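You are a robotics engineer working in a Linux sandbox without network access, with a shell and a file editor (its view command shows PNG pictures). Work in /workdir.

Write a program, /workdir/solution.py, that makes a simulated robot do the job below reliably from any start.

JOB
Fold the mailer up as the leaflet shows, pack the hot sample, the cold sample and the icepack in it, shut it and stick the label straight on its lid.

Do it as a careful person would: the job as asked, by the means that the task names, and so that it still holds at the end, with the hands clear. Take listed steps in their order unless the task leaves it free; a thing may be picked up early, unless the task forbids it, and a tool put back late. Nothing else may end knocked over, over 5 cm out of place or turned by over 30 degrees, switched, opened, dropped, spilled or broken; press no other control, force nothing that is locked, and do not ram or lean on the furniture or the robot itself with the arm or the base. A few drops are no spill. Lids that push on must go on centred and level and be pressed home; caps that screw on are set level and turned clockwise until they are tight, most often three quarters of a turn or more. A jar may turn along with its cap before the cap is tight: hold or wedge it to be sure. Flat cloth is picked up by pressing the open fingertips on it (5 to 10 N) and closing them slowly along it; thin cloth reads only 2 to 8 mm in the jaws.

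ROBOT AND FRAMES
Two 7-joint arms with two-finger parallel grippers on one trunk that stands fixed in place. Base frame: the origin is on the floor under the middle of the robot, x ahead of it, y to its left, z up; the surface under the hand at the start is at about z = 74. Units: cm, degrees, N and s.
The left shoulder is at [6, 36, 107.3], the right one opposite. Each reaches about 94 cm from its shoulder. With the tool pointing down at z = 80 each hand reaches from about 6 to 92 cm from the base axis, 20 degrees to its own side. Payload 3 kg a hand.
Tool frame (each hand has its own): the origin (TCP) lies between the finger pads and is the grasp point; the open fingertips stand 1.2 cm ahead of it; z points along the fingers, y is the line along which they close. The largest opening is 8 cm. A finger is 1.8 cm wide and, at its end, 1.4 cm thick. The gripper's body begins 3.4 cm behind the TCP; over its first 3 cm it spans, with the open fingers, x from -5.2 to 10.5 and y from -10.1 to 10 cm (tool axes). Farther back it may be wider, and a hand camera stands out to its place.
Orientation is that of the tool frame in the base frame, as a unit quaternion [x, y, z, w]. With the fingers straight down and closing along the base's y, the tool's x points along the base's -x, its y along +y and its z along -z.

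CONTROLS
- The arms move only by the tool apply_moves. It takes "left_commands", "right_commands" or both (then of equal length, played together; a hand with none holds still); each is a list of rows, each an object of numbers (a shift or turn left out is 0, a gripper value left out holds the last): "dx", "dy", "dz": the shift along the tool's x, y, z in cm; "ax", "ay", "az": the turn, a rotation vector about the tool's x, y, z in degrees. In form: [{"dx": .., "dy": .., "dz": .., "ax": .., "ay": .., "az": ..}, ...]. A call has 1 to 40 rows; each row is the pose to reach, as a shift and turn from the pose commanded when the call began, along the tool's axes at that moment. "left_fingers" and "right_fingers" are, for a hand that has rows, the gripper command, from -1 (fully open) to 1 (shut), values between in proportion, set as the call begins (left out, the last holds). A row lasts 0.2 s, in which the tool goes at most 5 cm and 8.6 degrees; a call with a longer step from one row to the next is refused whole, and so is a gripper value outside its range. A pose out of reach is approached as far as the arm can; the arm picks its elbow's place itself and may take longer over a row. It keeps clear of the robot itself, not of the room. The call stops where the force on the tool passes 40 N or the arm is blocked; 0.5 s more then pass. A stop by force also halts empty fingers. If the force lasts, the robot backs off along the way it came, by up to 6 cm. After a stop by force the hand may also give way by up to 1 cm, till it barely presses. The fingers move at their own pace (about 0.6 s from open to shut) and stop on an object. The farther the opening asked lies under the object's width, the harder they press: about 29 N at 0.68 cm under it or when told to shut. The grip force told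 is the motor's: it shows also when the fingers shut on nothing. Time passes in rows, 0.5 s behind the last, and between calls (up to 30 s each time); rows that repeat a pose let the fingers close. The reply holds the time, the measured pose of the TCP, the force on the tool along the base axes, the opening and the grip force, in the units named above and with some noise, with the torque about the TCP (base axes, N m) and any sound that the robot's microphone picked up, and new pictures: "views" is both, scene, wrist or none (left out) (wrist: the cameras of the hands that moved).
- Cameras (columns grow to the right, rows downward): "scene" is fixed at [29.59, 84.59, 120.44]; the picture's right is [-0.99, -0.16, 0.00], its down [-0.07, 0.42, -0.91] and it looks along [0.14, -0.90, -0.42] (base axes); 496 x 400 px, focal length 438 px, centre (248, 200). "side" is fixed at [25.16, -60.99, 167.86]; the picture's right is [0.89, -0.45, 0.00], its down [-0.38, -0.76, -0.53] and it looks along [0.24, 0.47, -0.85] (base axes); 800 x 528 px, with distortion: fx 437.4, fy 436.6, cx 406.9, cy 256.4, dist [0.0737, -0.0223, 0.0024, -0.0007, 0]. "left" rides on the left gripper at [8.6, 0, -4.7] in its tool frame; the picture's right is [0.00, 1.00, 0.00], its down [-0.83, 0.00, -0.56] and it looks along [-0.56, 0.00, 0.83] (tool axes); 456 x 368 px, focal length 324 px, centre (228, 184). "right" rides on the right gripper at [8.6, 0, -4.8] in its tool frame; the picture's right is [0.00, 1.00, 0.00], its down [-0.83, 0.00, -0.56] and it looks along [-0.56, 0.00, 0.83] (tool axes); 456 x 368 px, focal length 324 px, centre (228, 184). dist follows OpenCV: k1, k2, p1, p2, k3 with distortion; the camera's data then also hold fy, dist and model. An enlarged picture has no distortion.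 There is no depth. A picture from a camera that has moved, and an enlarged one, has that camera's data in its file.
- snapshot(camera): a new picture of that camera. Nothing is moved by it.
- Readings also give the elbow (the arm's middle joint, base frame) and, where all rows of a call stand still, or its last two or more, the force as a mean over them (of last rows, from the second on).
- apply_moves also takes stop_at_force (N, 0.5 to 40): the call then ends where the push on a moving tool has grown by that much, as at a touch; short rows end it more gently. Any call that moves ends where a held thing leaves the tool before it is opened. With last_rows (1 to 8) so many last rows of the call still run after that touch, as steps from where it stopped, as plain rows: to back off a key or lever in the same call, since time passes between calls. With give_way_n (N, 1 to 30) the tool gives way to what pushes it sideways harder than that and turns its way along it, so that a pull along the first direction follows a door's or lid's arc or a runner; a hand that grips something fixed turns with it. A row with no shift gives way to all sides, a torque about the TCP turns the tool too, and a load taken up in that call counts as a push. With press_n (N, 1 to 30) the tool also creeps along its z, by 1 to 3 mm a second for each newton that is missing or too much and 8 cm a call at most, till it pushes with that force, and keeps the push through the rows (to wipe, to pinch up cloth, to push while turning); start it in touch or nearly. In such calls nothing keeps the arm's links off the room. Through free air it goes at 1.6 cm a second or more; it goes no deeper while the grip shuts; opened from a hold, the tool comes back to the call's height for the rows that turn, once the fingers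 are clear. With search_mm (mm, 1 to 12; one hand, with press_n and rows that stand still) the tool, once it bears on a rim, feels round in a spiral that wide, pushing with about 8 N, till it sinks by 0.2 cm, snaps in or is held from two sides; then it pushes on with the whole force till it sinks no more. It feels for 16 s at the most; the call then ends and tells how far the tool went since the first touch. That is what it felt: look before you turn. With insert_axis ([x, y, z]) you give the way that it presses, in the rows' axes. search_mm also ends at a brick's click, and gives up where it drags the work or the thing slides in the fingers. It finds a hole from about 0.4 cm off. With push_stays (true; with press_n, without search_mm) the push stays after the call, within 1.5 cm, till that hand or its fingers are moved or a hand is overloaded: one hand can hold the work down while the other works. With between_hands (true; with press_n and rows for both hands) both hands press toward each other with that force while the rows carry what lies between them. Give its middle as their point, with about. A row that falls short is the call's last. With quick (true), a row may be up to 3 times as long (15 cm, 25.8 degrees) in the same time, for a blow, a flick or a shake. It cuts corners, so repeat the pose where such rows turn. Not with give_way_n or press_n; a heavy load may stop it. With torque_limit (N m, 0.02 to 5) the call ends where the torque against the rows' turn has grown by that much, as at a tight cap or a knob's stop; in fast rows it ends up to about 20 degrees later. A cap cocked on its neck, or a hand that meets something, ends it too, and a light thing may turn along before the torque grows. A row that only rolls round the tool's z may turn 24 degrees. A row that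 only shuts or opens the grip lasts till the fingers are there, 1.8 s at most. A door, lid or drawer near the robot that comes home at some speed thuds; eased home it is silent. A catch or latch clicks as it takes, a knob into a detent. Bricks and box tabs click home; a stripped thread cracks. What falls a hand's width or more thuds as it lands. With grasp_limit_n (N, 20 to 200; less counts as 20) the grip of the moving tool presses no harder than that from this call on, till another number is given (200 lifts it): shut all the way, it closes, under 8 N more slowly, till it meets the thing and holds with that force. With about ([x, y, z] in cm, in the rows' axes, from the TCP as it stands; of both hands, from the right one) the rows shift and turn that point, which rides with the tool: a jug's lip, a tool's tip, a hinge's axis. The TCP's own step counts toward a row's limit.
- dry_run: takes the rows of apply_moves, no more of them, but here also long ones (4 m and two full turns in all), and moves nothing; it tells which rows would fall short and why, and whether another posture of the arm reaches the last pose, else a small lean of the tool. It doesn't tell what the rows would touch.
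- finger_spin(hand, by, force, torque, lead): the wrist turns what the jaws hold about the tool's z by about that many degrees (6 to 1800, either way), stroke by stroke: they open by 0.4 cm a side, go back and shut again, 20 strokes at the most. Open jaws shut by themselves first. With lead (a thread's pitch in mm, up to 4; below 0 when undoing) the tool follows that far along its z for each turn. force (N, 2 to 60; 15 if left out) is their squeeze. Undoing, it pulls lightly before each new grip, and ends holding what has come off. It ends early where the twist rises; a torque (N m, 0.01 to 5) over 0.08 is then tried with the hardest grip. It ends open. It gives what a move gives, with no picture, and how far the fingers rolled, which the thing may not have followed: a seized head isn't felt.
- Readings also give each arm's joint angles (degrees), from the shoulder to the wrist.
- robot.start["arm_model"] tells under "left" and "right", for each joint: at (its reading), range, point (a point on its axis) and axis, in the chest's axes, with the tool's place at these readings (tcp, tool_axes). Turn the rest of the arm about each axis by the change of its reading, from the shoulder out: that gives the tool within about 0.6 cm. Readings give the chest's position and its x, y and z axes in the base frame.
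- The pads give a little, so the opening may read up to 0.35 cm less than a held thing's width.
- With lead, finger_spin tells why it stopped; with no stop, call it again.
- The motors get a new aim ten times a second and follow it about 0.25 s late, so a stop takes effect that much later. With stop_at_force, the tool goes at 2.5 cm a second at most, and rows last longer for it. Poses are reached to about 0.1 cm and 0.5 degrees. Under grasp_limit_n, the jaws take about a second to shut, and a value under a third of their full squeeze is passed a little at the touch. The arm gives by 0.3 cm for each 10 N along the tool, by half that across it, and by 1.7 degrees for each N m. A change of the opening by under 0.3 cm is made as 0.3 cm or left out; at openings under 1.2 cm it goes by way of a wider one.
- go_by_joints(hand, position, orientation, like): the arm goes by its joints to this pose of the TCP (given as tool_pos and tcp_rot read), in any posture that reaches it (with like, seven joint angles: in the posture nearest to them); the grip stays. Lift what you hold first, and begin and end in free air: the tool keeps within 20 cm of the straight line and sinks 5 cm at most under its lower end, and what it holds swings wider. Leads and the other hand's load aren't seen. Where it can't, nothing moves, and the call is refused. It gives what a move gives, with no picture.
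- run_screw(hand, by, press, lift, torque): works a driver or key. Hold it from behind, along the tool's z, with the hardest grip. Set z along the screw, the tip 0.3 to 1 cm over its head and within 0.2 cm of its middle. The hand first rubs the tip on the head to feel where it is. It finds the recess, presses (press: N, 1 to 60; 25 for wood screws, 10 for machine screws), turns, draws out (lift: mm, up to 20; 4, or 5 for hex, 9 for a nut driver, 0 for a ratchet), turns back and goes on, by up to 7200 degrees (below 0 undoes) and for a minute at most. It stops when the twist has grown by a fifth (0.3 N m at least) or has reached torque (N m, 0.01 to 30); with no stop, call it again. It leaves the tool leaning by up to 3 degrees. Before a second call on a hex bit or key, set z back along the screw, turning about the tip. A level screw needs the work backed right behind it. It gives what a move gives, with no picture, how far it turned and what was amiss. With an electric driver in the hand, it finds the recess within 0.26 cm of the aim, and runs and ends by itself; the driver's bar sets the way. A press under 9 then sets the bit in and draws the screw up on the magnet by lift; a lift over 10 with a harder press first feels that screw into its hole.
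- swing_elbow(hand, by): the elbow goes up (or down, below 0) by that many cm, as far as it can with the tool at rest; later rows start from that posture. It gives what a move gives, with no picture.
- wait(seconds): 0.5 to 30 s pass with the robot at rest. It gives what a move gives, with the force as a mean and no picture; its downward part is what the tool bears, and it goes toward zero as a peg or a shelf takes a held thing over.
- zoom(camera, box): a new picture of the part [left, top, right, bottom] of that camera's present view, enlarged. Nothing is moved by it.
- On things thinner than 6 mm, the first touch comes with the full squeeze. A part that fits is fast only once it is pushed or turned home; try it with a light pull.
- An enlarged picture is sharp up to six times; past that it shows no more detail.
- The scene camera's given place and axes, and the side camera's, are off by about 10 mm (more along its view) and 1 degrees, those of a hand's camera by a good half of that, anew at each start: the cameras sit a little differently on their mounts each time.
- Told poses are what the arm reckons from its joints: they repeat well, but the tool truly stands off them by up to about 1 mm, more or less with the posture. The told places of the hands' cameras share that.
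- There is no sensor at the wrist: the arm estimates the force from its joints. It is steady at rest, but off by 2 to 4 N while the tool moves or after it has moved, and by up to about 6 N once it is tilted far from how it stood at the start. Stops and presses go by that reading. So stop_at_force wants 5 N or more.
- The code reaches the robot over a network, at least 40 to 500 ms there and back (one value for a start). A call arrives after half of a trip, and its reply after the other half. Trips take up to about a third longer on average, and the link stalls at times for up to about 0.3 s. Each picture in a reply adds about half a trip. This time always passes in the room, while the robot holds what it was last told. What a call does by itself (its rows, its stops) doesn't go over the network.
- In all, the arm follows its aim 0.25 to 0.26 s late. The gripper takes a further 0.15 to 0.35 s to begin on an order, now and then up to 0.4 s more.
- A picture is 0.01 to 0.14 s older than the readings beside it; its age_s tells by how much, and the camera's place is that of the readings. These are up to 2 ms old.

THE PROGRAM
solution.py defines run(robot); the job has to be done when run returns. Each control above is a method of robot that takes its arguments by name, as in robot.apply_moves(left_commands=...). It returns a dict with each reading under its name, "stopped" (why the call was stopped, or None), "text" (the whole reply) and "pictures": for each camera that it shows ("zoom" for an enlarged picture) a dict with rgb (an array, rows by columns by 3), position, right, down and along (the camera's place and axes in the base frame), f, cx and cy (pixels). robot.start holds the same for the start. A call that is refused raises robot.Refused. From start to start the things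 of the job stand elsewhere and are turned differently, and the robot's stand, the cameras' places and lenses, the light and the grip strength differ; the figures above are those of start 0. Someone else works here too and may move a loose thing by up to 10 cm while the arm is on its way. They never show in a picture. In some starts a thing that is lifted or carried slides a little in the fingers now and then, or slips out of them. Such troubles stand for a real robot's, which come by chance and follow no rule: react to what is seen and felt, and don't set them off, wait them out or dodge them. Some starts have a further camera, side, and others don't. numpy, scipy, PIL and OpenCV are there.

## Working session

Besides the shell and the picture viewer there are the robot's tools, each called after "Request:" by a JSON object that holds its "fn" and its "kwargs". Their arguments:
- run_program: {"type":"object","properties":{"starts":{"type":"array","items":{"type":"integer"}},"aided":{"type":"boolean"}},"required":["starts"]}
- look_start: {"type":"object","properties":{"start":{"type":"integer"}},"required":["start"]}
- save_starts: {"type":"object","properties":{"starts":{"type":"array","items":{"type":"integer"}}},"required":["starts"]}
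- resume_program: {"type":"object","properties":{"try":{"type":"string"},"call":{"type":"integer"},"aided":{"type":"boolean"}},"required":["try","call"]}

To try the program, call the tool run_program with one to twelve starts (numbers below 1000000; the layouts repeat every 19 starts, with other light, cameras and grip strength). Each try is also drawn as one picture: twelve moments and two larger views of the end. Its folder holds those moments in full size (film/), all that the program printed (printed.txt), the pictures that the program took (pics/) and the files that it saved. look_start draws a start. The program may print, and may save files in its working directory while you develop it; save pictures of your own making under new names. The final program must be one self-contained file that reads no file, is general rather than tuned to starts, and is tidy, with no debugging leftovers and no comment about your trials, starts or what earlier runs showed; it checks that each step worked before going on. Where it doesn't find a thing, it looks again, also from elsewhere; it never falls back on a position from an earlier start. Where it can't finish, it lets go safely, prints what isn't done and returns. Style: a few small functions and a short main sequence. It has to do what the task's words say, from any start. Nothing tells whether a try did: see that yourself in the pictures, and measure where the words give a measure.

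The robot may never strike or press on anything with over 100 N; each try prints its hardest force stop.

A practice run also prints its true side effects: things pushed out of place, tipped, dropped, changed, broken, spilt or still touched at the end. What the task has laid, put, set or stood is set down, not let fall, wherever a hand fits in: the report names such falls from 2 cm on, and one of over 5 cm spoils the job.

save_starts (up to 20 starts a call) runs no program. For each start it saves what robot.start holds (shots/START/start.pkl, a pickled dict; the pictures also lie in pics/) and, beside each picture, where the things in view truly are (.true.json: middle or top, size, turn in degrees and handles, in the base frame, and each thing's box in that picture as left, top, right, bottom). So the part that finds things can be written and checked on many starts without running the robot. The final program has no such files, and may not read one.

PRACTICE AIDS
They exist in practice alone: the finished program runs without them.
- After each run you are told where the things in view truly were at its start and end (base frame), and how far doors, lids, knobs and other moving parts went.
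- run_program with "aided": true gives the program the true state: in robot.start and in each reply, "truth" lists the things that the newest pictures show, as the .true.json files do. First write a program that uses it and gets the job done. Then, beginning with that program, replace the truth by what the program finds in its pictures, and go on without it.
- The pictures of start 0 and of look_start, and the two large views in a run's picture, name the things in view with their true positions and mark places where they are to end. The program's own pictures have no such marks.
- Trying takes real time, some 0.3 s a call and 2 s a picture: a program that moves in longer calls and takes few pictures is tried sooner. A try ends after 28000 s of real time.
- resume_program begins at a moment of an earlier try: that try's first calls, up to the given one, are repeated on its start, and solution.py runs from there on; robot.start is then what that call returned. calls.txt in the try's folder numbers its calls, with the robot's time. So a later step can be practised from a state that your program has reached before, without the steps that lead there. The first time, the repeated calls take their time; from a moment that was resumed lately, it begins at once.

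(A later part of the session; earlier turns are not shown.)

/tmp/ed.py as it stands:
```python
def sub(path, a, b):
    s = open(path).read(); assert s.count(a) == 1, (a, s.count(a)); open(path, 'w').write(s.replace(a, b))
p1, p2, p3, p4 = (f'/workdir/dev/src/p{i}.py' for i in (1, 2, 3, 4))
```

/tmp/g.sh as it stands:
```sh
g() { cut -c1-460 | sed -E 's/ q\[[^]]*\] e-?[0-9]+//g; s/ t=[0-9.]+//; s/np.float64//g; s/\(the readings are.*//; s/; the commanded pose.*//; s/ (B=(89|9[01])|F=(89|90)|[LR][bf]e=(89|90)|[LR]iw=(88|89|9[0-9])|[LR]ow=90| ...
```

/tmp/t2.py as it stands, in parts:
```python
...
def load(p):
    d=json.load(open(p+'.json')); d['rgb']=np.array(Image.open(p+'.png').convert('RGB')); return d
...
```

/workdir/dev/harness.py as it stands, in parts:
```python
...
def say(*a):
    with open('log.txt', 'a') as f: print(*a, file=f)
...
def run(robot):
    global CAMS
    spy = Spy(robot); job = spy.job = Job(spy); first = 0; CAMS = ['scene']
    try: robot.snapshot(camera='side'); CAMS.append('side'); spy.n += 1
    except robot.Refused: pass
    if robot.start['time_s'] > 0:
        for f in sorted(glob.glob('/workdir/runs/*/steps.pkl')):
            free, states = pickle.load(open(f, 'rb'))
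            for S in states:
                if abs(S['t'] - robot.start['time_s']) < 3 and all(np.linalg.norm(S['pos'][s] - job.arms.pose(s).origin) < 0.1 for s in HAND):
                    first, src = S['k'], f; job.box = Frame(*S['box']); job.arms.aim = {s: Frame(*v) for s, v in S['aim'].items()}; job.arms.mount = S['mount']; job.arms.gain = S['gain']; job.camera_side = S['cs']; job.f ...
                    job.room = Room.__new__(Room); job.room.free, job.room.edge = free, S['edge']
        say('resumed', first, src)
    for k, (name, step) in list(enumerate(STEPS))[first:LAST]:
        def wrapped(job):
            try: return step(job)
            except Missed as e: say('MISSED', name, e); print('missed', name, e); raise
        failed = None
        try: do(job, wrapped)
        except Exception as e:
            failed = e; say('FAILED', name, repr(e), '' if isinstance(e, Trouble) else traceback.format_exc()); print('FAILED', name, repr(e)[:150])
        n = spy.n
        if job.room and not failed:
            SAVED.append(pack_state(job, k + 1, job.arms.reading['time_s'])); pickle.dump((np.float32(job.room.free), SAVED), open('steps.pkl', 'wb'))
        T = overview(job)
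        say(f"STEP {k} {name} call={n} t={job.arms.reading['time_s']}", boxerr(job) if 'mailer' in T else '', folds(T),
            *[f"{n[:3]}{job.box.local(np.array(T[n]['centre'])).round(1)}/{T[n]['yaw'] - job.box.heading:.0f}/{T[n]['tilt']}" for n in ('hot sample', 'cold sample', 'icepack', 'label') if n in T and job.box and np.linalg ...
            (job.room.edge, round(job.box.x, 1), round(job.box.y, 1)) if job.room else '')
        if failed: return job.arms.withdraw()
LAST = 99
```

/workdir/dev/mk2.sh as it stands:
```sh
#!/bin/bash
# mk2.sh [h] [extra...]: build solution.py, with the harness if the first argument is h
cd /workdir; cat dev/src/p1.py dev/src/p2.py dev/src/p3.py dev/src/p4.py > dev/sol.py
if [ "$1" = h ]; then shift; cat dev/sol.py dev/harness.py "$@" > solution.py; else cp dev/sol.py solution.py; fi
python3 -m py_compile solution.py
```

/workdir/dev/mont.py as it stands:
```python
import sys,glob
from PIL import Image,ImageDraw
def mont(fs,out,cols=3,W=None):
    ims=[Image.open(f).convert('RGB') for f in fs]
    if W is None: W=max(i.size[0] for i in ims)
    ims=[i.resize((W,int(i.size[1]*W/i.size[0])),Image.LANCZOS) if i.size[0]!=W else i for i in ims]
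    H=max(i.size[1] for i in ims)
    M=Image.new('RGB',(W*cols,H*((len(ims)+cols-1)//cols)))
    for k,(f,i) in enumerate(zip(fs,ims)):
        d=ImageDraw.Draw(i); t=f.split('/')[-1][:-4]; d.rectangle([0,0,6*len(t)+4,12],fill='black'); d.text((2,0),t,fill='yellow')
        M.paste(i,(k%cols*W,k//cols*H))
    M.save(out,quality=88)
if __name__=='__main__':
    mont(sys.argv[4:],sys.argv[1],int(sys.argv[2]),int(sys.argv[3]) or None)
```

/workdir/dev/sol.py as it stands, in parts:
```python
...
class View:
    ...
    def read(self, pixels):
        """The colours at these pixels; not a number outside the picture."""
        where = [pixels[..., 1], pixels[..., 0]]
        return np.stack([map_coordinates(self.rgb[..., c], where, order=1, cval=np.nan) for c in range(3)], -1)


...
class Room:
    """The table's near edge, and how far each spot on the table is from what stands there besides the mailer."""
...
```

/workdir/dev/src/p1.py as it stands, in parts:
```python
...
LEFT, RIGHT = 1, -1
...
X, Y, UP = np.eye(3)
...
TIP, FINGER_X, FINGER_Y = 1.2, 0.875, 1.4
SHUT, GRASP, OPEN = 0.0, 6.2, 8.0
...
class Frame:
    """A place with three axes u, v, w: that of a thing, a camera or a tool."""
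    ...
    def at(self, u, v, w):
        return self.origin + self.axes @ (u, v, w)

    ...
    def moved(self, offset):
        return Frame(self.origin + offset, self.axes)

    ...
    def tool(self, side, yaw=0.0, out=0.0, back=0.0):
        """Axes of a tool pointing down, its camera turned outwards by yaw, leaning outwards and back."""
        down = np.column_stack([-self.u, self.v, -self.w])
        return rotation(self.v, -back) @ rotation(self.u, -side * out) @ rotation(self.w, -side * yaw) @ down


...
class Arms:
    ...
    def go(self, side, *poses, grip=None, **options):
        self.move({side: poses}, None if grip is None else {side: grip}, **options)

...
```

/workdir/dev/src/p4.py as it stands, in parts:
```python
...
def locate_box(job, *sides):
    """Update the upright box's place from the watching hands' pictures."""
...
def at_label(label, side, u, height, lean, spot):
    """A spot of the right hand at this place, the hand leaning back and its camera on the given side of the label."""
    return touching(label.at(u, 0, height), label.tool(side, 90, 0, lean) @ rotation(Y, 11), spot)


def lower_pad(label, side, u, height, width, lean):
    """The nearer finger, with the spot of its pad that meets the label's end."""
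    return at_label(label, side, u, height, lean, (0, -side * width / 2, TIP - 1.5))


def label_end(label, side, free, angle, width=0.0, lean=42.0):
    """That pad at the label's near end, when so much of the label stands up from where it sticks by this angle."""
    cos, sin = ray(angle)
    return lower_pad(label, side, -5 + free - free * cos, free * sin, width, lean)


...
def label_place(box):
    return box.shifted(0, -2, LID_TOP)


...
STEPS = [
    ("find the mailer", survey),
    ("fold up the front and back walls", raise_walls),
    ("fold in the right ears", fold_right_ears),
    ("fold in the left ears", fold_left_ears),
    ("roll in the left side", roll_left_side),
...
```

View /tmp/m.jpg

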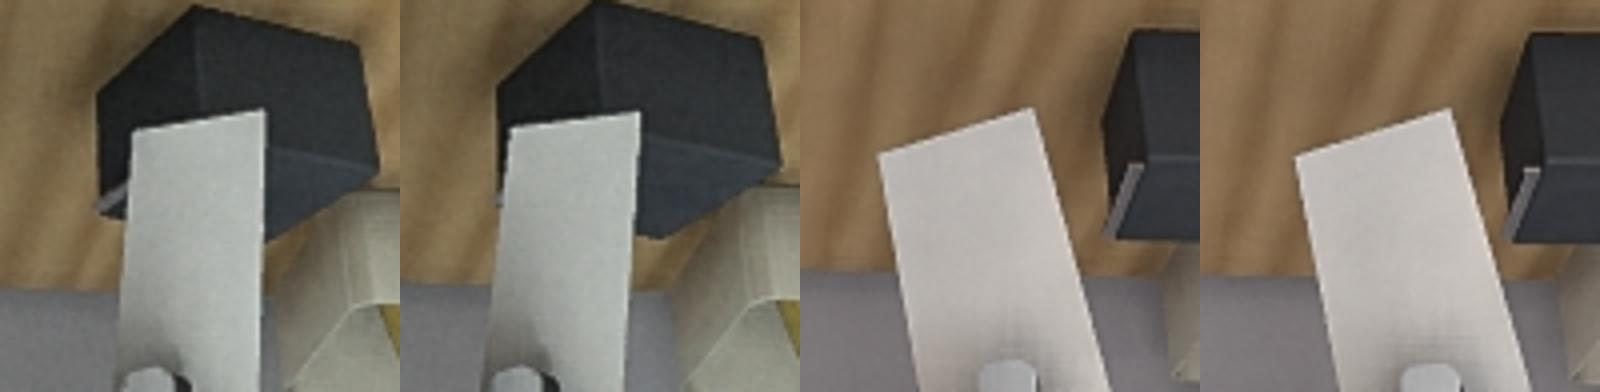

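```bash
cd /workdir; python3 - <<'E'
exec(open('/tmp/ed.py').read())
sub('dev/harness.py', '''        say('resumed', first, src)
''', '''        if FORCE:
            src, k, first = FORCE; free, states = pickle.load(open(f'/workdir/runs/{src}/steps.pkl', 'rb')); S = [S for S in states if S['k'] == k][0]
            job.box = Frame(*S['box']); job.arms.mount = S['mount']; job.arms.gain = S['gain']; job.camera_side = S['cs']; job.filled = S.get('filled', [])
            job.room = Room.__new__(Room); job.room.free, job.room.edge = free, S['edge']
        say('resumed', first, src)
''')
sub('dev/harness.py', 'LAST = 99', 'LAST = 99\nFORCE = None')
E
cat > dev/x4.py <<'E'

WATCH = ('stick_label',)
FORCE = ('114_start44', 15, 15)
LAST = 16
E
dev/mk2.sh h dev/x4.py
```

```text
(no output)
```

Request:
{"fn": "resume_program", "kwargs": {"try": "113_start44", "call": 228, "aided": true}}

```text
start 44: the program ran to its end; ended at 483 s after 13 calls; force stops 1, the hardest at 40 N; side effects: none; picture: runs/115_start44/film.png
truly, at the start (base frame, cm): mailer middle [49.0, -3.7, 74.1], turned -80.0 degrees; hot sample middle [56.5, 39.3, 75.2], turned 95.0 degrees; mailer inside top [49.4, -3.6, 74.3], turned -80.0 degrees; cold sample middle [49.1, 38.2, 75.2], turned 98.0 degrees; icepack middle [41.7, 37.1, 75.2], turned 101.0 degrees; label middle [63.1, -39.0, 81.5], turned -88.0 degrees; mailer right outer wall middle [51.3, -17.0, 74.1], turned to -0.0 degrees (shut 90.0, open 0.0); mailer right wall top middle [51.9, -20.5, 74.1], turned to 0.0 degrees (shut 90.0, open 0.0); mailer right back ear middle [59.9, -14.6, 74.1], turned to 0.0 degrees (shut 90.0, open 0.0); mailer right inner wall middle [52.5, -23.8, 74.1], turned to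 0.0 degrees (shut 90.0, open 0.0); mailer right front ear middle [42.3, -17.7, 74.1], turned to -0.0 degrees (shut 90.0, open 0.0); mailer back wall middle [57.9, -2.2, 74.1], turned to -0.0 degrees (shut 90.0, open 0.0); mailer front wall middle [40.1, -5.3, 74.1], turned to 0.0 degrees (shut 90.0, open 0.0); sample tray middle [49.1, 38.2, 74.4], turned 98.0 degrees; mailer right lid wing middle [68.7, -12.0, 74.1], turned to 0.0 degrees (shut 90.0, open 0.0); mailer lid middle [66.7, -0.7, 74.1], turned to -0.0 degrees (shut 90.0, open 0.0)
truly, at the end (base frame, cm): label middle [47.0, -1.0, 80.4], turned -92.0 degrees; mailer lid middle [46.3, 0.7, 80.2], turned to 91.2 degrees (shut 90.0, open 0.0); mailer right wall top middle [45.9, -9.3, 80.5], turned to 84.1 degrees (shut 90.0, open 0.0); mailer front wall middle [40.3, 0.9, 77.3], turned to 89.3 degrees (shut 90.0, open 0.0); mailer tuck flap middle [40.6, 0.9, 77.2], turned to 88.4 degrees (shut 90.0, open 0.0); mailer right lid wing middle [46.1, -8.0, 77.9], turned to 103.2 degrees (shut 90.0, open 0.0); mailer right front ear middle [42.6, -9.2, 77.2], turned to 89.5 degrees (shut 90.0, open 0.0); mailer right inner wall middle [46.0, -8.9, 77.4], turned to 95.2 degrees (shut 90.0, open 0.0); mailer right outer wall middle [45.9, -9.7, 77.3], turned to 89.6 degrees (shut 90.0, open 0.0); mailer left wall top middle [46.6, 10.7, 80.5], turned to 82.9 degrees (shut 90.0, open 0.0); mailer back wall middle [52.1, 0.5, 77.3], turned to 91.1 degrees (shut 90.0, open 0.0); mailer left lid wing middle [46.6, 9.4, 77.9], turned to 100.9 degrees (shut 90.0, open 0.0); mailer left outer wall middle [46.6, 11.0, 77.3], turned to 89.6 degrees (shut 90.0, open 0.0); sample tray middle [49.1, 38.2, 74.4], turned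 98.0 degrees
truly, parts that move: mailer right outer wall turns from 90 (shut) to 0 (open) degrees: -0 at the start, -1 to 90.4 on the way, 89.6 at the end; mailer right wall top turns from 90 (shut) to 0 (open) degrees: 0 at the start, 0 to 99.4 on the way, 84.1 at the end; mailer right back ear turns from 90 (shut) to 0 (open) degrees: 0 at the start, 0 to 154.8 on the way, 89.5 at the end; mailer right inner wall turns from 90 (shut) to 0 (open) degrees: 0 at the start, 0 to 108.1 on the way, 95.2 at the end; mailer right front ear turns from 90 (shut) to 0 (open) degrees: -0 at the start, -0 to 157.6 on the way, 89.5 at the end; mailer back wall turns from 90 (shut) to 0 (open) degrees: -0 at the start, -0 to 138.1 on the way, 91.1 at the end; mailer front wall turns from 90 (shut) to 0 (open) degrees: 0 at the start, 0 to 92.3 on the way, 89.3 at the end; mailer right lid wing turns from 90 (shut) to 0 (open) degrees: 0 at the start, -1.1 to 172 on the way, 103.2 at the end
```

```bash
cd /workdir; cat > /tmp/l.sh <<'E'
. /tmp/g.sh
l() { cat runs/$1/log.txt | sed -n "/${2:-resumed}/,\$p" | g 200 | sed -E 's/L F\[[^]]*\] o[0-9.\/]+ //; s/ [LR]wing=[0-9]+//g; s/ tuck=88//; s/ lid=9[12]//'; }
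E
. /tmp/l.sh; l 115_start44
```

```text
resumed 15 114_start44
  2 stick_label:1193 R* F[1, 1, -1] o0.03/41 tuck=89 box[-0.9  0.1  0.1] 0.3 LAB[50.6, -13.8, 93.4]/-161.0/90 
   fit [45.78  0.67 -1.07] 1.0 err[ 0.08  0.07 -0.07]
  4 stick_label:1202 R* F[2, -1, -1] o0.03/41 tuck=89 box[-0.1 -0.1  0.1] 0.1 LAB[47.8, -1.1, 85.6]/-91.0/53 
  5 stick_label:1204 R* F[2, 1, 0] o0.03/41 tuck=89 box[-0.1 -0.1  0.1] 0.1 LAB[46.2, -1.1, 81.9]/-92.0/4 
  6 stick_label:1205 R* F[0, 1, 0] o4.24/0 box[0.1 0.  0.1] 0.1 LAB[46.6, -1.0, 80.4]/-91.0/2 
  7 stick_label:1206 R* F[-2, 1, 9] o4.21/0 box[0.1 0.  0.1] 0.1 LAB[46.6, -1.0, 80.4]/-91.0/2 
  8 stick_label:1208 R* F[2, 0, 9] o5.53/1 box[0.3 0.  0.1] 0.1 LAB[46.8, -1.0, 80.4]/-91.0/2 
  9 stick_label:1208 R* F[3, -1, 8] o6.86/2 box[0.5 0.  0.1] 0.1 LAB[47.0, -1.1, 80.4]/-91.0/2 
  10 stick_label:1208 R* F[2, 0, 6] o7.98/1 box[0.5 0.  0.1] -0.9 LAB[47.0, -1.0, 80.4]/-92.0/2 
  11 stick_label:1209 R* F[0, -1, -1] o7.97/0 box[0.5 0.  0.1] -0.9 LAB[47.0, -1.0, 80.4]/-92.0/2 
STEP 15 stick the label on call=11  lab[ 1.2 -1.6  6.4]/-91/2 ((33.5), (45.8), (0.7))
```

```bash
cd /workdir; cat > dev/x5.py <<'E'

WATCH = ('carry_label',)
FORCE = ('114_start44', 15, 15)
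LAST = 16
def carry_label(job):
    arms, side = job.arms, job.camera_side
    arms.go(RIGHT, *[Frame(job.box.at(5, -14, 24), job.box.tool(RIGHT, yaw)) for yaw in (0, 100, 200)])
    locate_box(job, LEFT)
    label = label_place(job.box)
    first = label_end(label, side, 10, 52, lean=45)
    for i in range(12):
        arms.go(RIGHT, Frame(label.at(0, 0, 17), label.tool(RIGHT, 170 + 80 * side, -15, 20)), first.moved(6 * UP), first.moved(UP))
STEPS[15] = ('carry', carry_label)
E
dev/mk2.sh h dev/x5.py
```

```text
(no output)
```

Request:
{"fn": "resume_program", "kwargs": {"try": "113_start44", "call": 228, "aided": true}}

```text
start 44: the program ran to its end; ended at 503 s after 17 calls; force stops 0; side effects: post label is still touched; picture: runs/116_start44/film.png
truly, at the start (base frame, cm): mailer middle [49.0, -3.7, 74.1], turned -80.0 degrees; hot sample middle [56.5, 39.3, 75.2], turned 95.0 degrees; mailer inside top [49.4, -3.6, 74.3], turned -80.0 degrees; cold sample middle [49.1, 38.2, 75.2], turned 98.0 degrees; icepack middle [41.7, 37.1, 75.2], turned 101.0 degrees; label middle [63.1, -39.0, 81.5], turned -88.0 degrees; mailer right outer wall middle [51.3, -17.0, 74.1], turned to -0.0 degrees (shut 90.0, open 0.0); mailer right wall top middle [51.9, -20.5, 74.1], turned to 0.0 degrees (shut 90.0, open 0.0); mailer right back ear middle [59.9, -14.6, 74.1], turned to 0.0 degrees (shut 90.0, open 0.0); mailer right inner wall middle [52.5, -23.8, 74.1], turned to 0.0 degrees (shut 90.0, open 0.0); mailer right front ear middle [42.3, -17.7, 74.1], turned to -0.0 degrees (shut 90.0, open 0.0); mailer back wall middle [57.9, -2.2, 74.1], turned to -0.0 degrees (shut 90.0, open 0.0); mailer front wall middle [40.1, -5.3, 74.1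], turned to 0.0 degrees (shut 90.0, open 0.0); sample tray middle [49.1, 38.2, 74.4], turned 98.0 degrees; mailer right lid wing middle [68.7, -12.0, 74.1], turned to 0.0 degrees (shut 90.0, open 0.0); mailer lid middle [66.7, -0.7, 74.1], turned to -0.0 degrees (shut 90.0, open 0.0)
truly, at the end (base frame, cm): label middle [48.0, -0.8, 85.3], turned -94.0 degrees; mailer lid middle [45.8, 0.6, 80.2], turned to 91.0 degrees (shut 90.0, open 0.0); mailer right wall top middle [45.6, -9.4, 80.5], turned to 84.0 degrees (shut 90.0, open 0.0); mailer tuck flap middle [40.1, 0.7, 77.2], turned to 88.6 degrees (shut 90.0, open 0.0); mailer front wall middle [39.8, 0.8, 77.3], turned to 89.2 degrees (shut 90.0, open 0.0); mailer right lid wing middle [45.6, -8.0, 77.9], turned to 103.2 degrees (shut 90.0, open 0.0); mailer back wall middle [51.6, 0.5, 77.3], turned to 91.2 degrees (shut 90.0, open 0.0); mailer right inner wall middle [45.6, -9.0, 77.4], turned to 95.3 degrees (shut 90.0, open 0.0); mailer right outer wall middle [45.6, -9.7, 77.3], turned to 89.6 degrees (shut 90.0, open 0.0); mailer left wall top middle [45.9, 10.7, 80.5], turned to 82.7 degrees (shut 90.0, open 0.0); mailer left lid wing middle [46.0, 9.4, 77.9], turned to 100.9 degrees (shut 90.0, open 0.0); mailer left outer wall middle [45.9, 11.0, 77.3], turned to 89.6 degrees (shut 90.0, open 0.0); sample tray middle [49.1, 38.2, 74.4], turned 98.0 degrees
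truly, parts that move: mailer right outer wall turns from 90 (shut) to 0 (open) degrees: -0 at the start, -0 to 89.6 on the way, 89.6 at the end; mailer right wall top turns from 90 (shut) to 0 (open) degrees: 0 at the start, 0 to 84 on the way, 84 at the end; mailer right back ear turns from 90 (shut) to 0 (open) degrees: 0 at the start, 0 to 89.5 on the way, 89.5 at the end; mailer right inner wall turns from 90 (shut) to 0 (open) degrees: 0 at the start, 0 to 95.3 on the way, 95.3 at the end; mailer right front ear turns from 90 (shut) to 0 (open) degrees: -0 at the start, -0 to -0 on the way, -0 at the end; mailer back wall turns from 90 (shut) to 0 (open) degrees: -0 at the start, -0 to 91.2 on the way, 91.2 at the end; mailer front wall turns from 90 (shut) to 0 (open) degrees: 0 at the start, 0 to 89.2 on the way, 89.2 at the end; mailer right lid wing turns from 90 (shut) to 0 (open) degrees: 0 at the start, 0 to 103.2 on the way, 103.2 at the end
```

```bash
cd /workdir; . /tmp/l.sh; l 116_start44
```

```text
resumed 15 114_start44
  2 carry_label:1377 R* F[1, -1, -1] o0.03/41 tuck=89 box[-0.9  0.1  0.1] 0.3 LAB[50.6, -13.7, 93.4]/-161.0/90 
   fit [45.79  0.66 -1.04] 1.0 err[ 0.09  0.06 -0.04]
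  4 carry_label:1382 R* F[1, -1, -1] o0.03/41 tuck=89  LAB[47.8, -1.1, 85.5]/-91.0/52 
  5 carry_label:1382 R* F[2, 1, 0] o0.04/41 tuck=89  LAB[47.8, -1.1, 85.5]/-91.0/53 
  6 carry_label:1382 R* F[0, 1, -1] o0.04/41 tuck=89  LAB[47.8, -1.0, 85.5]/-92.0/53 
  7 carry_label:1382 R* F[2, 0, 0] o0.04/41 tuck=89  LAB[47.8, -1.0, 85.5]/-91.0/53 
  8 carry_label:1382 R* F[3, 0, 1] o0.04/42 tuck=89  LAB[47.9, -1.0, 85.5]/-91.0/53 
  9 carry_label:1382 R* F[2, 0, 0] o0.04/41 tuck=89  LAB[47.9, -1.0, 85.5]/-92.0/53 
  10 carry_label:1382 R* F[2, 0, 0] o0.04/41 tuck=89  LAB[47.9, -1.0, 85.5]/-92.0/52 
  11 carry_label:1382 R* F[2, 1, -1] o0.04/41 tuck=89  LAB[47.9, -0.9, 85.4]/-92.0/52 
  12 carry_label:1382 R* F[2, -1, 0] o0.04/42 tuck=89  LAB[47.9, -0.9, 85.4]/-93.0/53 
  13 carry_label:1382 R* F[2, 0, 0] o0.04/41 tuck=89  LAB[47.9, -0.9, 85.4]/-94.0/53 
  14 carry_label:1382 R* F[0, 1, -1] o0.04/42 tuck=89  LAB[48.0, -0.8, 85.4]/-94.0/53 
  15 carry_label:1382 R* F[2, 0, 0] o0.04/41 tuck=89  LAB[48.0, -0.8, 85.3]/-94.0/52 
STEP 15 carry call=15  tuck=89 lab[ 2.2 -1.4 11.3]/-93/52 ((33.5), (45.8), (0.7))
```

```bash
cd /workdir; cat > dev/x5.py <<'E'

WATCH = ('stick_label',)
FORCE = ('114_start44', 15, 15)
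LAST = 16
MODE = 'late'
def stick_label(job):
    arms, side = job.arms, job.camera_side
    yaws = (0, 100, 200) if side == LEFT else (0, 50)
    arms.go(RIGHT, *[Frame(job.box.at(5, -14, 24), job.box.tool(RIGHT, yaw)) for yaw in yaws])
    locate_box(job, LEFT)
    label = label_place(job.box)

    def pinning(height, width, lean):
        return at_label(label, side, 0, height + 0.15, lean, (0, side * width / 2, TIP))

    laying = [label_end(label, side, *way, lean=45) for way in ((10, 52), (10, 45), (10, 35), (7.6, 34), (4.5, 37))]
    opening = ((-4.05, 2.7, 2, 40), (-4.15, 2.6, 4.2, 30), (-4.25, 2.3, 4.2, 15), (-4.35, 2.0, 4.2, -3))
    arms.go(RIGHT, Frame(label.at(0, 0, 17), label.tool(RIGHT, 170 + 80 * side, -15, 20)), laying[0].moved(6 * UP),
            laying[0].moved(UP))
    for p in laying: arms.go(RIGHT, p, step=0.4)
    if MODE == 'late':
        arms.go(RIGHT, *[lower_pad(label, side, *way) for way in opening[:2]])
        arms.go(RIGHT, *[lower_pad(label, side, *way) for way in opening[2:]], grip=4.2)
    else:
        arms.go(RIGHT, arms.aim[RIGHT], grip=4.2)
        arms.go(RIGHT, *[lower_pad(label, side, *way) for way in opening], grip=4.2)
    arms.go(RIGHT, pinning(0.3, 4.2, -5), pinning(-0.35, 4.2, -6), pinning(-0.35, 4.2, -6), step=0.35)
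    for width, lean in ((5.5, -5), (6.8, -4), (OPEN, -3)):
        arms.go(RIGHT, pinning(-0.35, width, lean), grip=width, rows=2)
    arms.go(RIGHT, pinning(4, OPEN, -3), pinning(9, OPEN, -3))
STEPS[15] = ('stick', stick_label)
E
dev/mk2.sh h dev/x5.py
```

```text
(no output)
```

Request:
{"fn": "resume_program", "kwargs": {"try": "113_start44", "call": 228, "aided": true}}

```text
start 44: the program ran to its end; ended at 487 s after 18 calls; force stops 0; side effects: none; picture: runs/117_start44/film.png
truly, at the start (base frame, cm): mailer middle [49.0, -3.7, 74.1], turned -80.0 degrees; hot sample middle [56.5, 39.3, 75.2], turned 95.0 degrees; mailer inside top [49.4, -3.6, 74.3], turned -80.0 degrees; cold sample middle [49.1, 38.2, 75.2], turned 98.0 degrees; icepack middle [41.7, 37.1, 75.2], turned 101.0 degrees; label middle [63.1, -39.0, 81.5], turned -88.0 degrees; mailer right outer wall middle [51.3, -17.0, 74.1], turned to -0.0 degrees (shut 90.0, open 0.0); mailer right wall top middle [51.9, -20.5, 74.1], turned to 0.0 degrees (shut 90.0, open 0.0); mailer right back ear middle [59.9, -14.6, 74.1], turned to 0.0 degrees (shut 90.0, open 0.0); mailer right inner wall middle [52.5, -23.8, 74.1], turned to 0.0 degrees (shut 90.0, open 0.0); mailer right front ear middle [42.3, -17.7, 74.1], turned to -0.0 degrees (shut 90.0, open 0.0); mailer back wall middle [57.9, -2.2, 74.1], turned to -0.0 degrees (shut 90.0, open 0.0); mailer front wall middle [40.1, -5.3, 74.1], turned to 0.0 degrees (shut 90.0, open 0.0); sample tray middle [49.1, 38.2, 74.4], turned 98.0 degrees; mailer right lid wing middle [68.7, -12.0, 74.1], turned to 0.0 degrees (shut 90.0, open 0.0); mailer lid middle [66.7, -0.7, 74.1], turned to -0.0 degrees (shut 90.0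, open 0.0)
truly, at the end (base frame, cm): label middle [46.8, -1.0, 80.4], turned -93.0 degrees; mailer lid middle [46.4, 0.8, 80.2], turned to 91.1 degrees (shut 90.0, open 0.0); mailer right wall top middle [45.9, -9.2, 80.5], turned to 84.2 degrees (shut 90.0, open 0.0); mailer front wall middle [40.5, 1.1, 77.3], turned to 89.2 degrees (shut 90.0, open 0.0); mailer tuck flap middle [40.8, 1.1, 77.2], turned to 88.5 degrees (shut 90.0, open 0.0); mailer right lid wing middle [46.1, -7.8, 77.9], turned to 103.2 degrees (shut 90.0, open 0.0); mailer right front ear middle [42.6, -9.0, 77.2], turned to 89.5 degrees (shut 90.0, open 0.0); mailer right inner wall middle [46.0, -8.8, 77.4], turned to 95.2 degrees (shut 90.0, open 0.0); mailer right outer wall middle [45.9, -9.5, 77.3], turned to 89.6 degrees (shut 90.0, open 0.0); mailer left wall top middle [46.9, 10.9, 80.5], turned to 82.8 degrees (shut 90.0, open 0.0); mailer back wall middle [52.2, 0.6, 77.3], turned to 91.2 degrees (shut 90.0, open 0.0); mailer left lid wing middle [46.9, 9.6, 77.9], turned to 100.9 degrees (shut 90.0, open 0.0); mailer left outer wall middle [46.9, 11.2, 77.3], turned to 89.6 degrees (shut 90.0, open 0.0); sample tray middle [49.1, 38.2, 74.4], turned 98.0 degrees
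truly, parts that move: mailer right outer wall turns from 90 (shut) to 0 (open) degrees: -0 at the start, -0 to 89.6 on the way, 89.6 at the end; mailer right wall top turns from 90 (shut) to 0 (open) degrees: 0 at the start, 0 to 84.2 on the way, 84.2 at the end; mailer right back ear turns from 90 (shut) to 0 (open) degrees: 0 at the start, 0 to 89.5 on the way, 89.5 at the end; mailer right inner wall turns from 90 (shut) to 0 (open) degrees: 0 at the start, 0 to 95.3 on the way, 95.2 at the end; mailer right front ear turns from 90 (shut) to 0 (open) degrees: -0 at the start, -0 to 89.5 on the way, 89.5 at the end; mailer back wall turns from 90 (shut) to 0 (open) degrees: -0 at the start, -0 to 91.2 on the way, 91.2 at the end; mailer front wall turns from 90 (shut) to 0 (open) degrees: 0 at the start, 0 to 89.2 on the way, 89.2 at the end; mailer right lid wing turns from 90 (shut) to 0 (open) degrees: 0 at the start, 0 to 103.2 on the way, 103.2 at the end
```

```bash
cd /workdir; . /tmp/l.sh; l 117_start44; python3 dev/mont.py /tmp/m.jpg 4 400 $(ls runs/117_start44/pics/*_right.png | tail -13 | head -12)
```

```text
resumed 15 114_start44
  2 stick_label:1379 R* F[1, 0, -1] o0.03/41 tuck=89 box[-0.9  0.1  0.1] 0.3 LAB[50.6, -13.7, 93.4]/-161.0/90 
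   fit [45.79  0.67 -1.03] 1.0 err[ 0.09  0.07 -0.03]
  4 stick_label:1388 R* F[1, -1, -1] o0.03/41 tuck=89  LAB[47.8, -1.1, 85.5]/-91.0/53 
  5 stick_label:1390 R* F[0, 1, 0] o0.03/41 tuck=89  LAB[47.8, -1.1, 84.5]/-91.0/53 
  6 stick_label:1390 R* F[1, 0, -1] o0.03/41 tuck=89  LAB[47.3, -1.1, 84.1]/-91.0/45 
  7 stick_label:1390 R* F[3, 2, 0] o0.03/41 tuck=89  LAB[46.6, -1.1, 83.4]/-91.0/34 
  8 stick_label:1390 R* F[3, -2, 1] o0.03/42 tuck=89  LAB[46.4, -1.0, 82.7]/-91.0/23 
  9 stick_label:1390 R* F[2, 0, 1] o0.03/41 tuck=89  LAB[46.2, -1.1, 81.9]/-91.0/3 
  10 stick_label:1392 R* F[-1, -1, -1] o0.03/41 tuck=89  LAB[47.6, -1.1, 82.3]/-91.0/11 
  11 stick_label:1393 R* F[1, 1, 1] o4.24/0 tuck=89  LAB[46.5, -1.1, 80.4]/-91.0/2 
  12 stick_label:1397 R* F[-3, -1, 9] o4.21/0  LAB[46.5, -1.1, 80.4]/-91.0/2 
  13 stick_label:1399 R* F[5, 1, 8] o5.55/2  LAB[46.8, -1.0, 80.4]/-92.0/2 
  14 stick_label:1399 R* F[3, 0, 6] o6.88/1  LAB[46.8, -1.0, 80.4]/-93.0/2 
  15 stick_label:1399 R* F[3, 1, 6] o8.0/1  LAB[46.9, -1.0, 80.4]/-93.0/2 
  16 stick_label:1400 R* F[-1, -1, 0] o7.98/0  LAB[46.8, -1.0, 80.4]/-93.0/2 
STEP 15 stick call=16  lab[ 1.  -1.6  6.4]/-92/2 ((33.5), (45.8), (0.7))
```

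View /tmp/m.jpg

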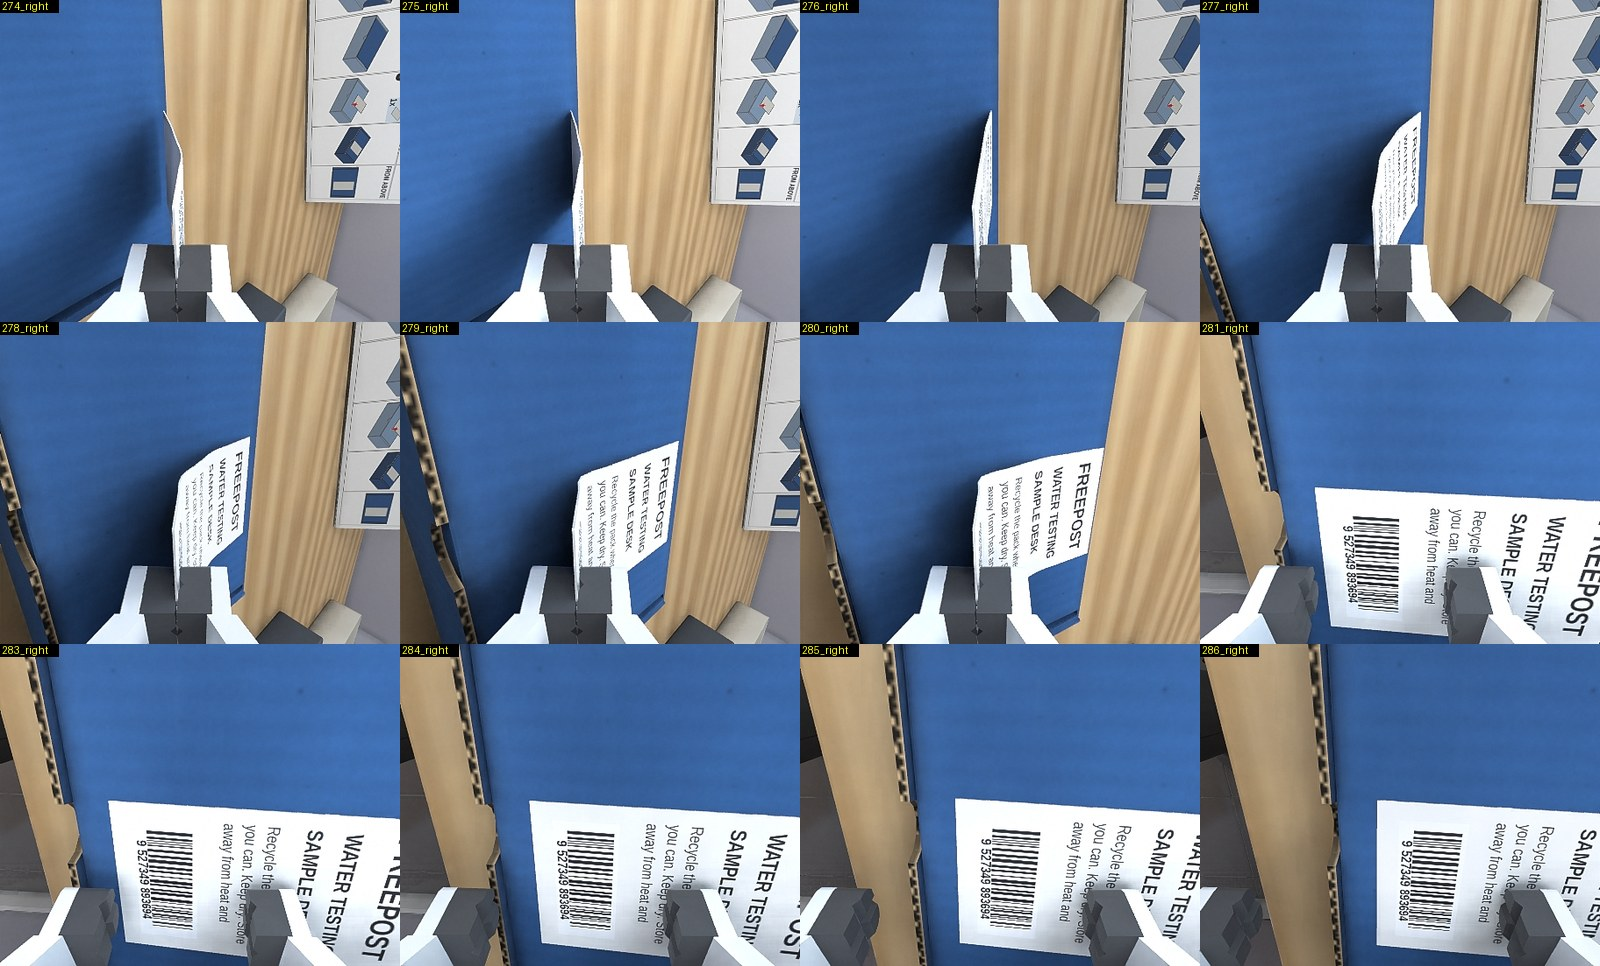

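```bash
cd /workdir; cat > dev/x5.py <<'E'

WATCH = ('stick_label',)
FORCE = ('114_start44', 15, 15)
LAST = 16
def stick_label(job):
    arms, side = job.arms, job.camera_side
    yaws = (0, 100, 200) if side == LEFT else (0, 50)
    arms.go(RIGHT, *[Frame(job.box.at(5, -14, 24), job.box.tool(RIGHT, yaw)) for yaw in yaws])
    locate_box(job, LEFT)
    label = label_place(job.box)
    laying = [label_end(label, side, *way, lean=45) for way in ((10, 52), (10, 45), (10, 35), (7.6, 34), (4.5, 37))]
    arms.go(RIGHT, Frame(label.at(0, 0, 17), label.tool(RIGHT, 170 + 80 * side, -15, 20)), laying[0].moved(6 * UP),
            laying[0].moved(UP))
    arms.go(RIGHT, *laying, step=0.4)
    for u, h, lean in ((-4.15, 2.5, 45), (-4.2, 2.3, 45), (-4.05, 2.35, 38), (-3.9, 2.3, 30), (-3.7, 2.2, 20)):
        p = lower_pad(label, side, u, h, 0, lean)
        arms.go(RIGHT, p, p, p, step=0.2)
        arms.go(RIGHT, p.moved(-0.8 * label.u), step=0.2)
        arms.go(RIGHT, p, step=0.2)
STEPS[15] = ('stick', stick_label)
E
dev/mk2.sh h dev/x5.py
```

```text
(no output)
```

Request:
{"fn": "resume_program", "kwargs": {"try": "113_start44", "call": 228, "aided": true}}

```text
start 44: the program ran to its end; ended at 497 s after 22 calls; force stops 0; side effects: post label is still touched; picture: runs/118_start44/film.png
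truly, at the start (base frame, cm): mailer middle [49.0, -3.7, 74.1], turned -80.0 degrees; hot sample middle [56.5, 39.3, 75.2], turned 95.0 degrees; mailer inside top [49.4, -3.6, 74.3], turned -80.0 degrees; cold sample middle [49.1, 38.2, 75.2], turned 98.0 degrees; icepack middle [41.7, 37.1, 75.2], turned 101.0 degrees; label middle [63.1, -39.0, 81.5], turned -88.0 degrees; mailer right outer wall middle [51.3, -17.0, 74.1], turned to -0.0 degrees (shut 90.0, open 0.0); mailer right wall top middle [51.9, -20.5, 74.1], turned to 0.0 degrees (shut 90.0, open 0.0); mailer right back ear middle [59.9, -14.6, 74.1], turned to 0.0 degrees (shut 90.0, open 0.0); mailer right inner wall middle [52.5, -23.8, 74.1], turned to 0.0 degrees (shut 90.0, open 0.0); mailer right front ear middle [42.3, -17.7, 74.1], turned to -0.0 degrees (shut 90.0, open 0.0); mailer back wall middle [57.9, -2.2, 74.1], turned to -0.0 degrees (shut 90.0, open 0.0); mailer front wall middle [40.1, -5.3, 74.1], turned to 0.0 degrees (shut 90.0, open 0.0); sample tray middle [49.1, 38.2, 74.4], turned 98.0 degrees; mailer right lid wing middle [68.7, -12.0, 74.1], turned to 0.0 degrees (shut 90.0, open 0.0); mailer lid middle [66.7, -0.7, 74.1], turned to -0.0 degrees (shut 90.0, open 0.0)
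truly, at the end (base frame, cm): label middle [45.7, -1.0, 81.9], turned -92.0 degrees; mailer lid middle [44.7, 0.7, 80.2], turned to 91.5 degrees (shut 90.0, open 0.0); mailer tuck flap middle [39.0, 0.8, 77.2], turned to 88.1 degrees (shut 90.0, open 0.0); mailer front wall middle [38.6, 0.8, 77.3], turned to 89.3 degrees (shut 90.0, open 0.0); mailer right wall top middle [44.4, -9.3, 80.5], turned to 84.1 degrees (shut 90.0, open 0.0); mailer right inner wall middle [44.4, -8.9, 77.4], turned to 95.2 degrees (shut 90.0, open 0.0); mailer back wall middle [50.4, 0.6, 77.3], turned to 90.8 degrees (shut 90.0, open 0.0); mailer right outer wall middle [44.4, -9.6, 77.3], turned to 89.6 degrees (shut 90.0, open 0.0); mailer left lid wing middle [44.9, 9.5, 77.9], turned to 100.9 degrees (shut 90.0, open 0.0); mailer left wall top middle [44.8, 10.7, 80.5], turned to 82.7 degrees (shut 90.0, open 0.0); mailer left outer wall middle [44.8, 11.1, 77.3], turned to 89.6 degrees (shut 90.0, open 0.0); sample tray middle [49.1, 38.2, 74.4], turned 98.0 degrees
truly, parts that move: mailer right outer wall turns from 90 (shut) to 0 (open) degrees: -0 at the start, -0 to 89.6 on the way, 89.6 at the end; mailer right wall top turns from 90 (shut) to 0 (open) degrees: 0 at the start, 0 to 84.1 on the way, 84.1 at the end; mailer right back ear turns from 90 (shut) to 0 (open) degrees: 0 at the start, 0 to 89.5 on the way, 89.5 at the end; mailer right inner wall turns from 90 (shut) to 0 (open) degrees: 0 at the start, 0 to 95.3 on the way, 95.2 at the end; mailer right front ear turns from 90 (shut) to 0 (open) degrees: -0 at the start, -0 to -0 on the way, -0 at the end; mailer back wall turns from 90 (shut) to 0 (open) degrees: -0 at the start, -0 to 91.2 on the way, 90.8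 at the end; mailer front wall turns from 90 (shut) to 0 (open) degrees: 0 at the start, 0 to 89.3 on the way, 89.3 at the end; mailer right lid wing turns from 90 (shut) to 0 (open) degrees: 0 at the start, 0 to 103.2 on the way, 103.2 at the end
```

```bash
cd /workdir; . /tmp/l.sh; l 118_start44; python3 - <<'E'
import glob, json
fs=sorted(glob.glob('runs/118_start44/pics/*_right.png'))[-16:]
print(fs[0]); open('/tmp/fs','w').write(' '.join(fs[i] for i in (0,1,2,4,5,7,8,10,11,13,14,15)))
E
python3 dev/mont.py /tmp/m.jpg 4 400 $(cat /tmp/fs)
```

```text
resumed 15 114_start44
  2 stick_label:1378 R* F[1, 0, -1] o0.03/41 tuck=89 box[-0.9  0.1  0.1] 0.3 LAB[50.6, -13.7, 93.4]/-161.0/90 
   fit [45.79  0.67 -1.03] 1.0 err[ 0.09  0.07 -0.03]
  4 stick_label:1382 R* F[1, -1, -1] o0.03/41 tuck=89  LAB[47.8, -1.1, 85.5]/-91.0/53 
  5 stick_label:1384 R* F[1, 2, 0] o0.03/41 tuck=89  LAB[46.2, -1.1, 81.9]/-91.0/3 
  6 stick_label:1387 R* F[0, -1, 1] o0.03/41 tuck=89  LAB[46.2, -1.0, 81.8]/-91.0/1 
  7 stick_label:1388 R* F[3, -1, 0] o0.03/41 tuck=89  LAB[45.4, -1.0, 81.8]/-91.0/0 
  8 stick_label:1389 R* F[1, 0, 0] o0.03/41 tuck=89  LAB[46.1, -1.1, 81.8]/-91.0/1 
  9 stick_label:1387 R* F[1, 0, -1] o0.03/41 tuck=89  LAB[46.1, -1.1, 81.6]/-91.0/3 
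  10 stick_label:1388 R* F[2, -2, 1] o0.03/41 lid=90 tuck=89  LAB[45.3, -1.0, 81.6]/-91.0/2 
  11 stick_label:1389 R* F[-1, 1, -1] o0.03/40 lid=90 tuck=89  LAB[46.1, -1.1, 81.6]/-91.0/1 
  12 stick_label:1387 R* F[1, 1, 3] o0.04/40  LAB[46.2, -1.0, 81.7]/-92.0/2 
  13 stick_label:1388 R* F[5, 0, 2] o0.04/41  LAB[45.4, -1.0, 81.6]/-91.0/2 
  14 stick_label:1389 R* F[-4, 0, 4] o0.04/41  LAB[46.0, -1.0, 81.6]/-91.0/2 
  15 stick_label:1387 R* F[1, 2, 10] o0.04/41 box[-0.5  0.   0.1] 0.0 LAB[46.2, -1.0, 81.8]/-91.0/2 
  16 stick_label:1388 R* F[6, 0, 10] o0.04/41 box[-1.   0.   0.2] 0.0 LAB[45.6, -1.0, 81.8]/-91.0/3 
  17 stick_label:1389 R* F[-5, -2, 10] o0.04/41 box[-0.8  0.   0.1] 0.0 LAB[46.0, -1.0, 81.8]/-91.0/2 
  18 stick_label:1387 R* F[0, -2, 17] o0.04/41  LAB[46.1, -1.0, 81.9]/-91.0/2 
  19 stick_label:1388 R* F[6, -3, 15] o0.04/41  LAB[45.7, -1.0, 81.9]/-92.0/3 
  20 stick_label:1389 R* F[-7, -2, 18] o0.04/41  LAB[45.7, -1.0, 81.9]/-92.0/3 
STEP 15 stick call=20  lab[-0.1 -1.7  7.9]/-91/3 ((33.5), (45.8), (0.7))
runs/118_start44/pics/275_right.png
```

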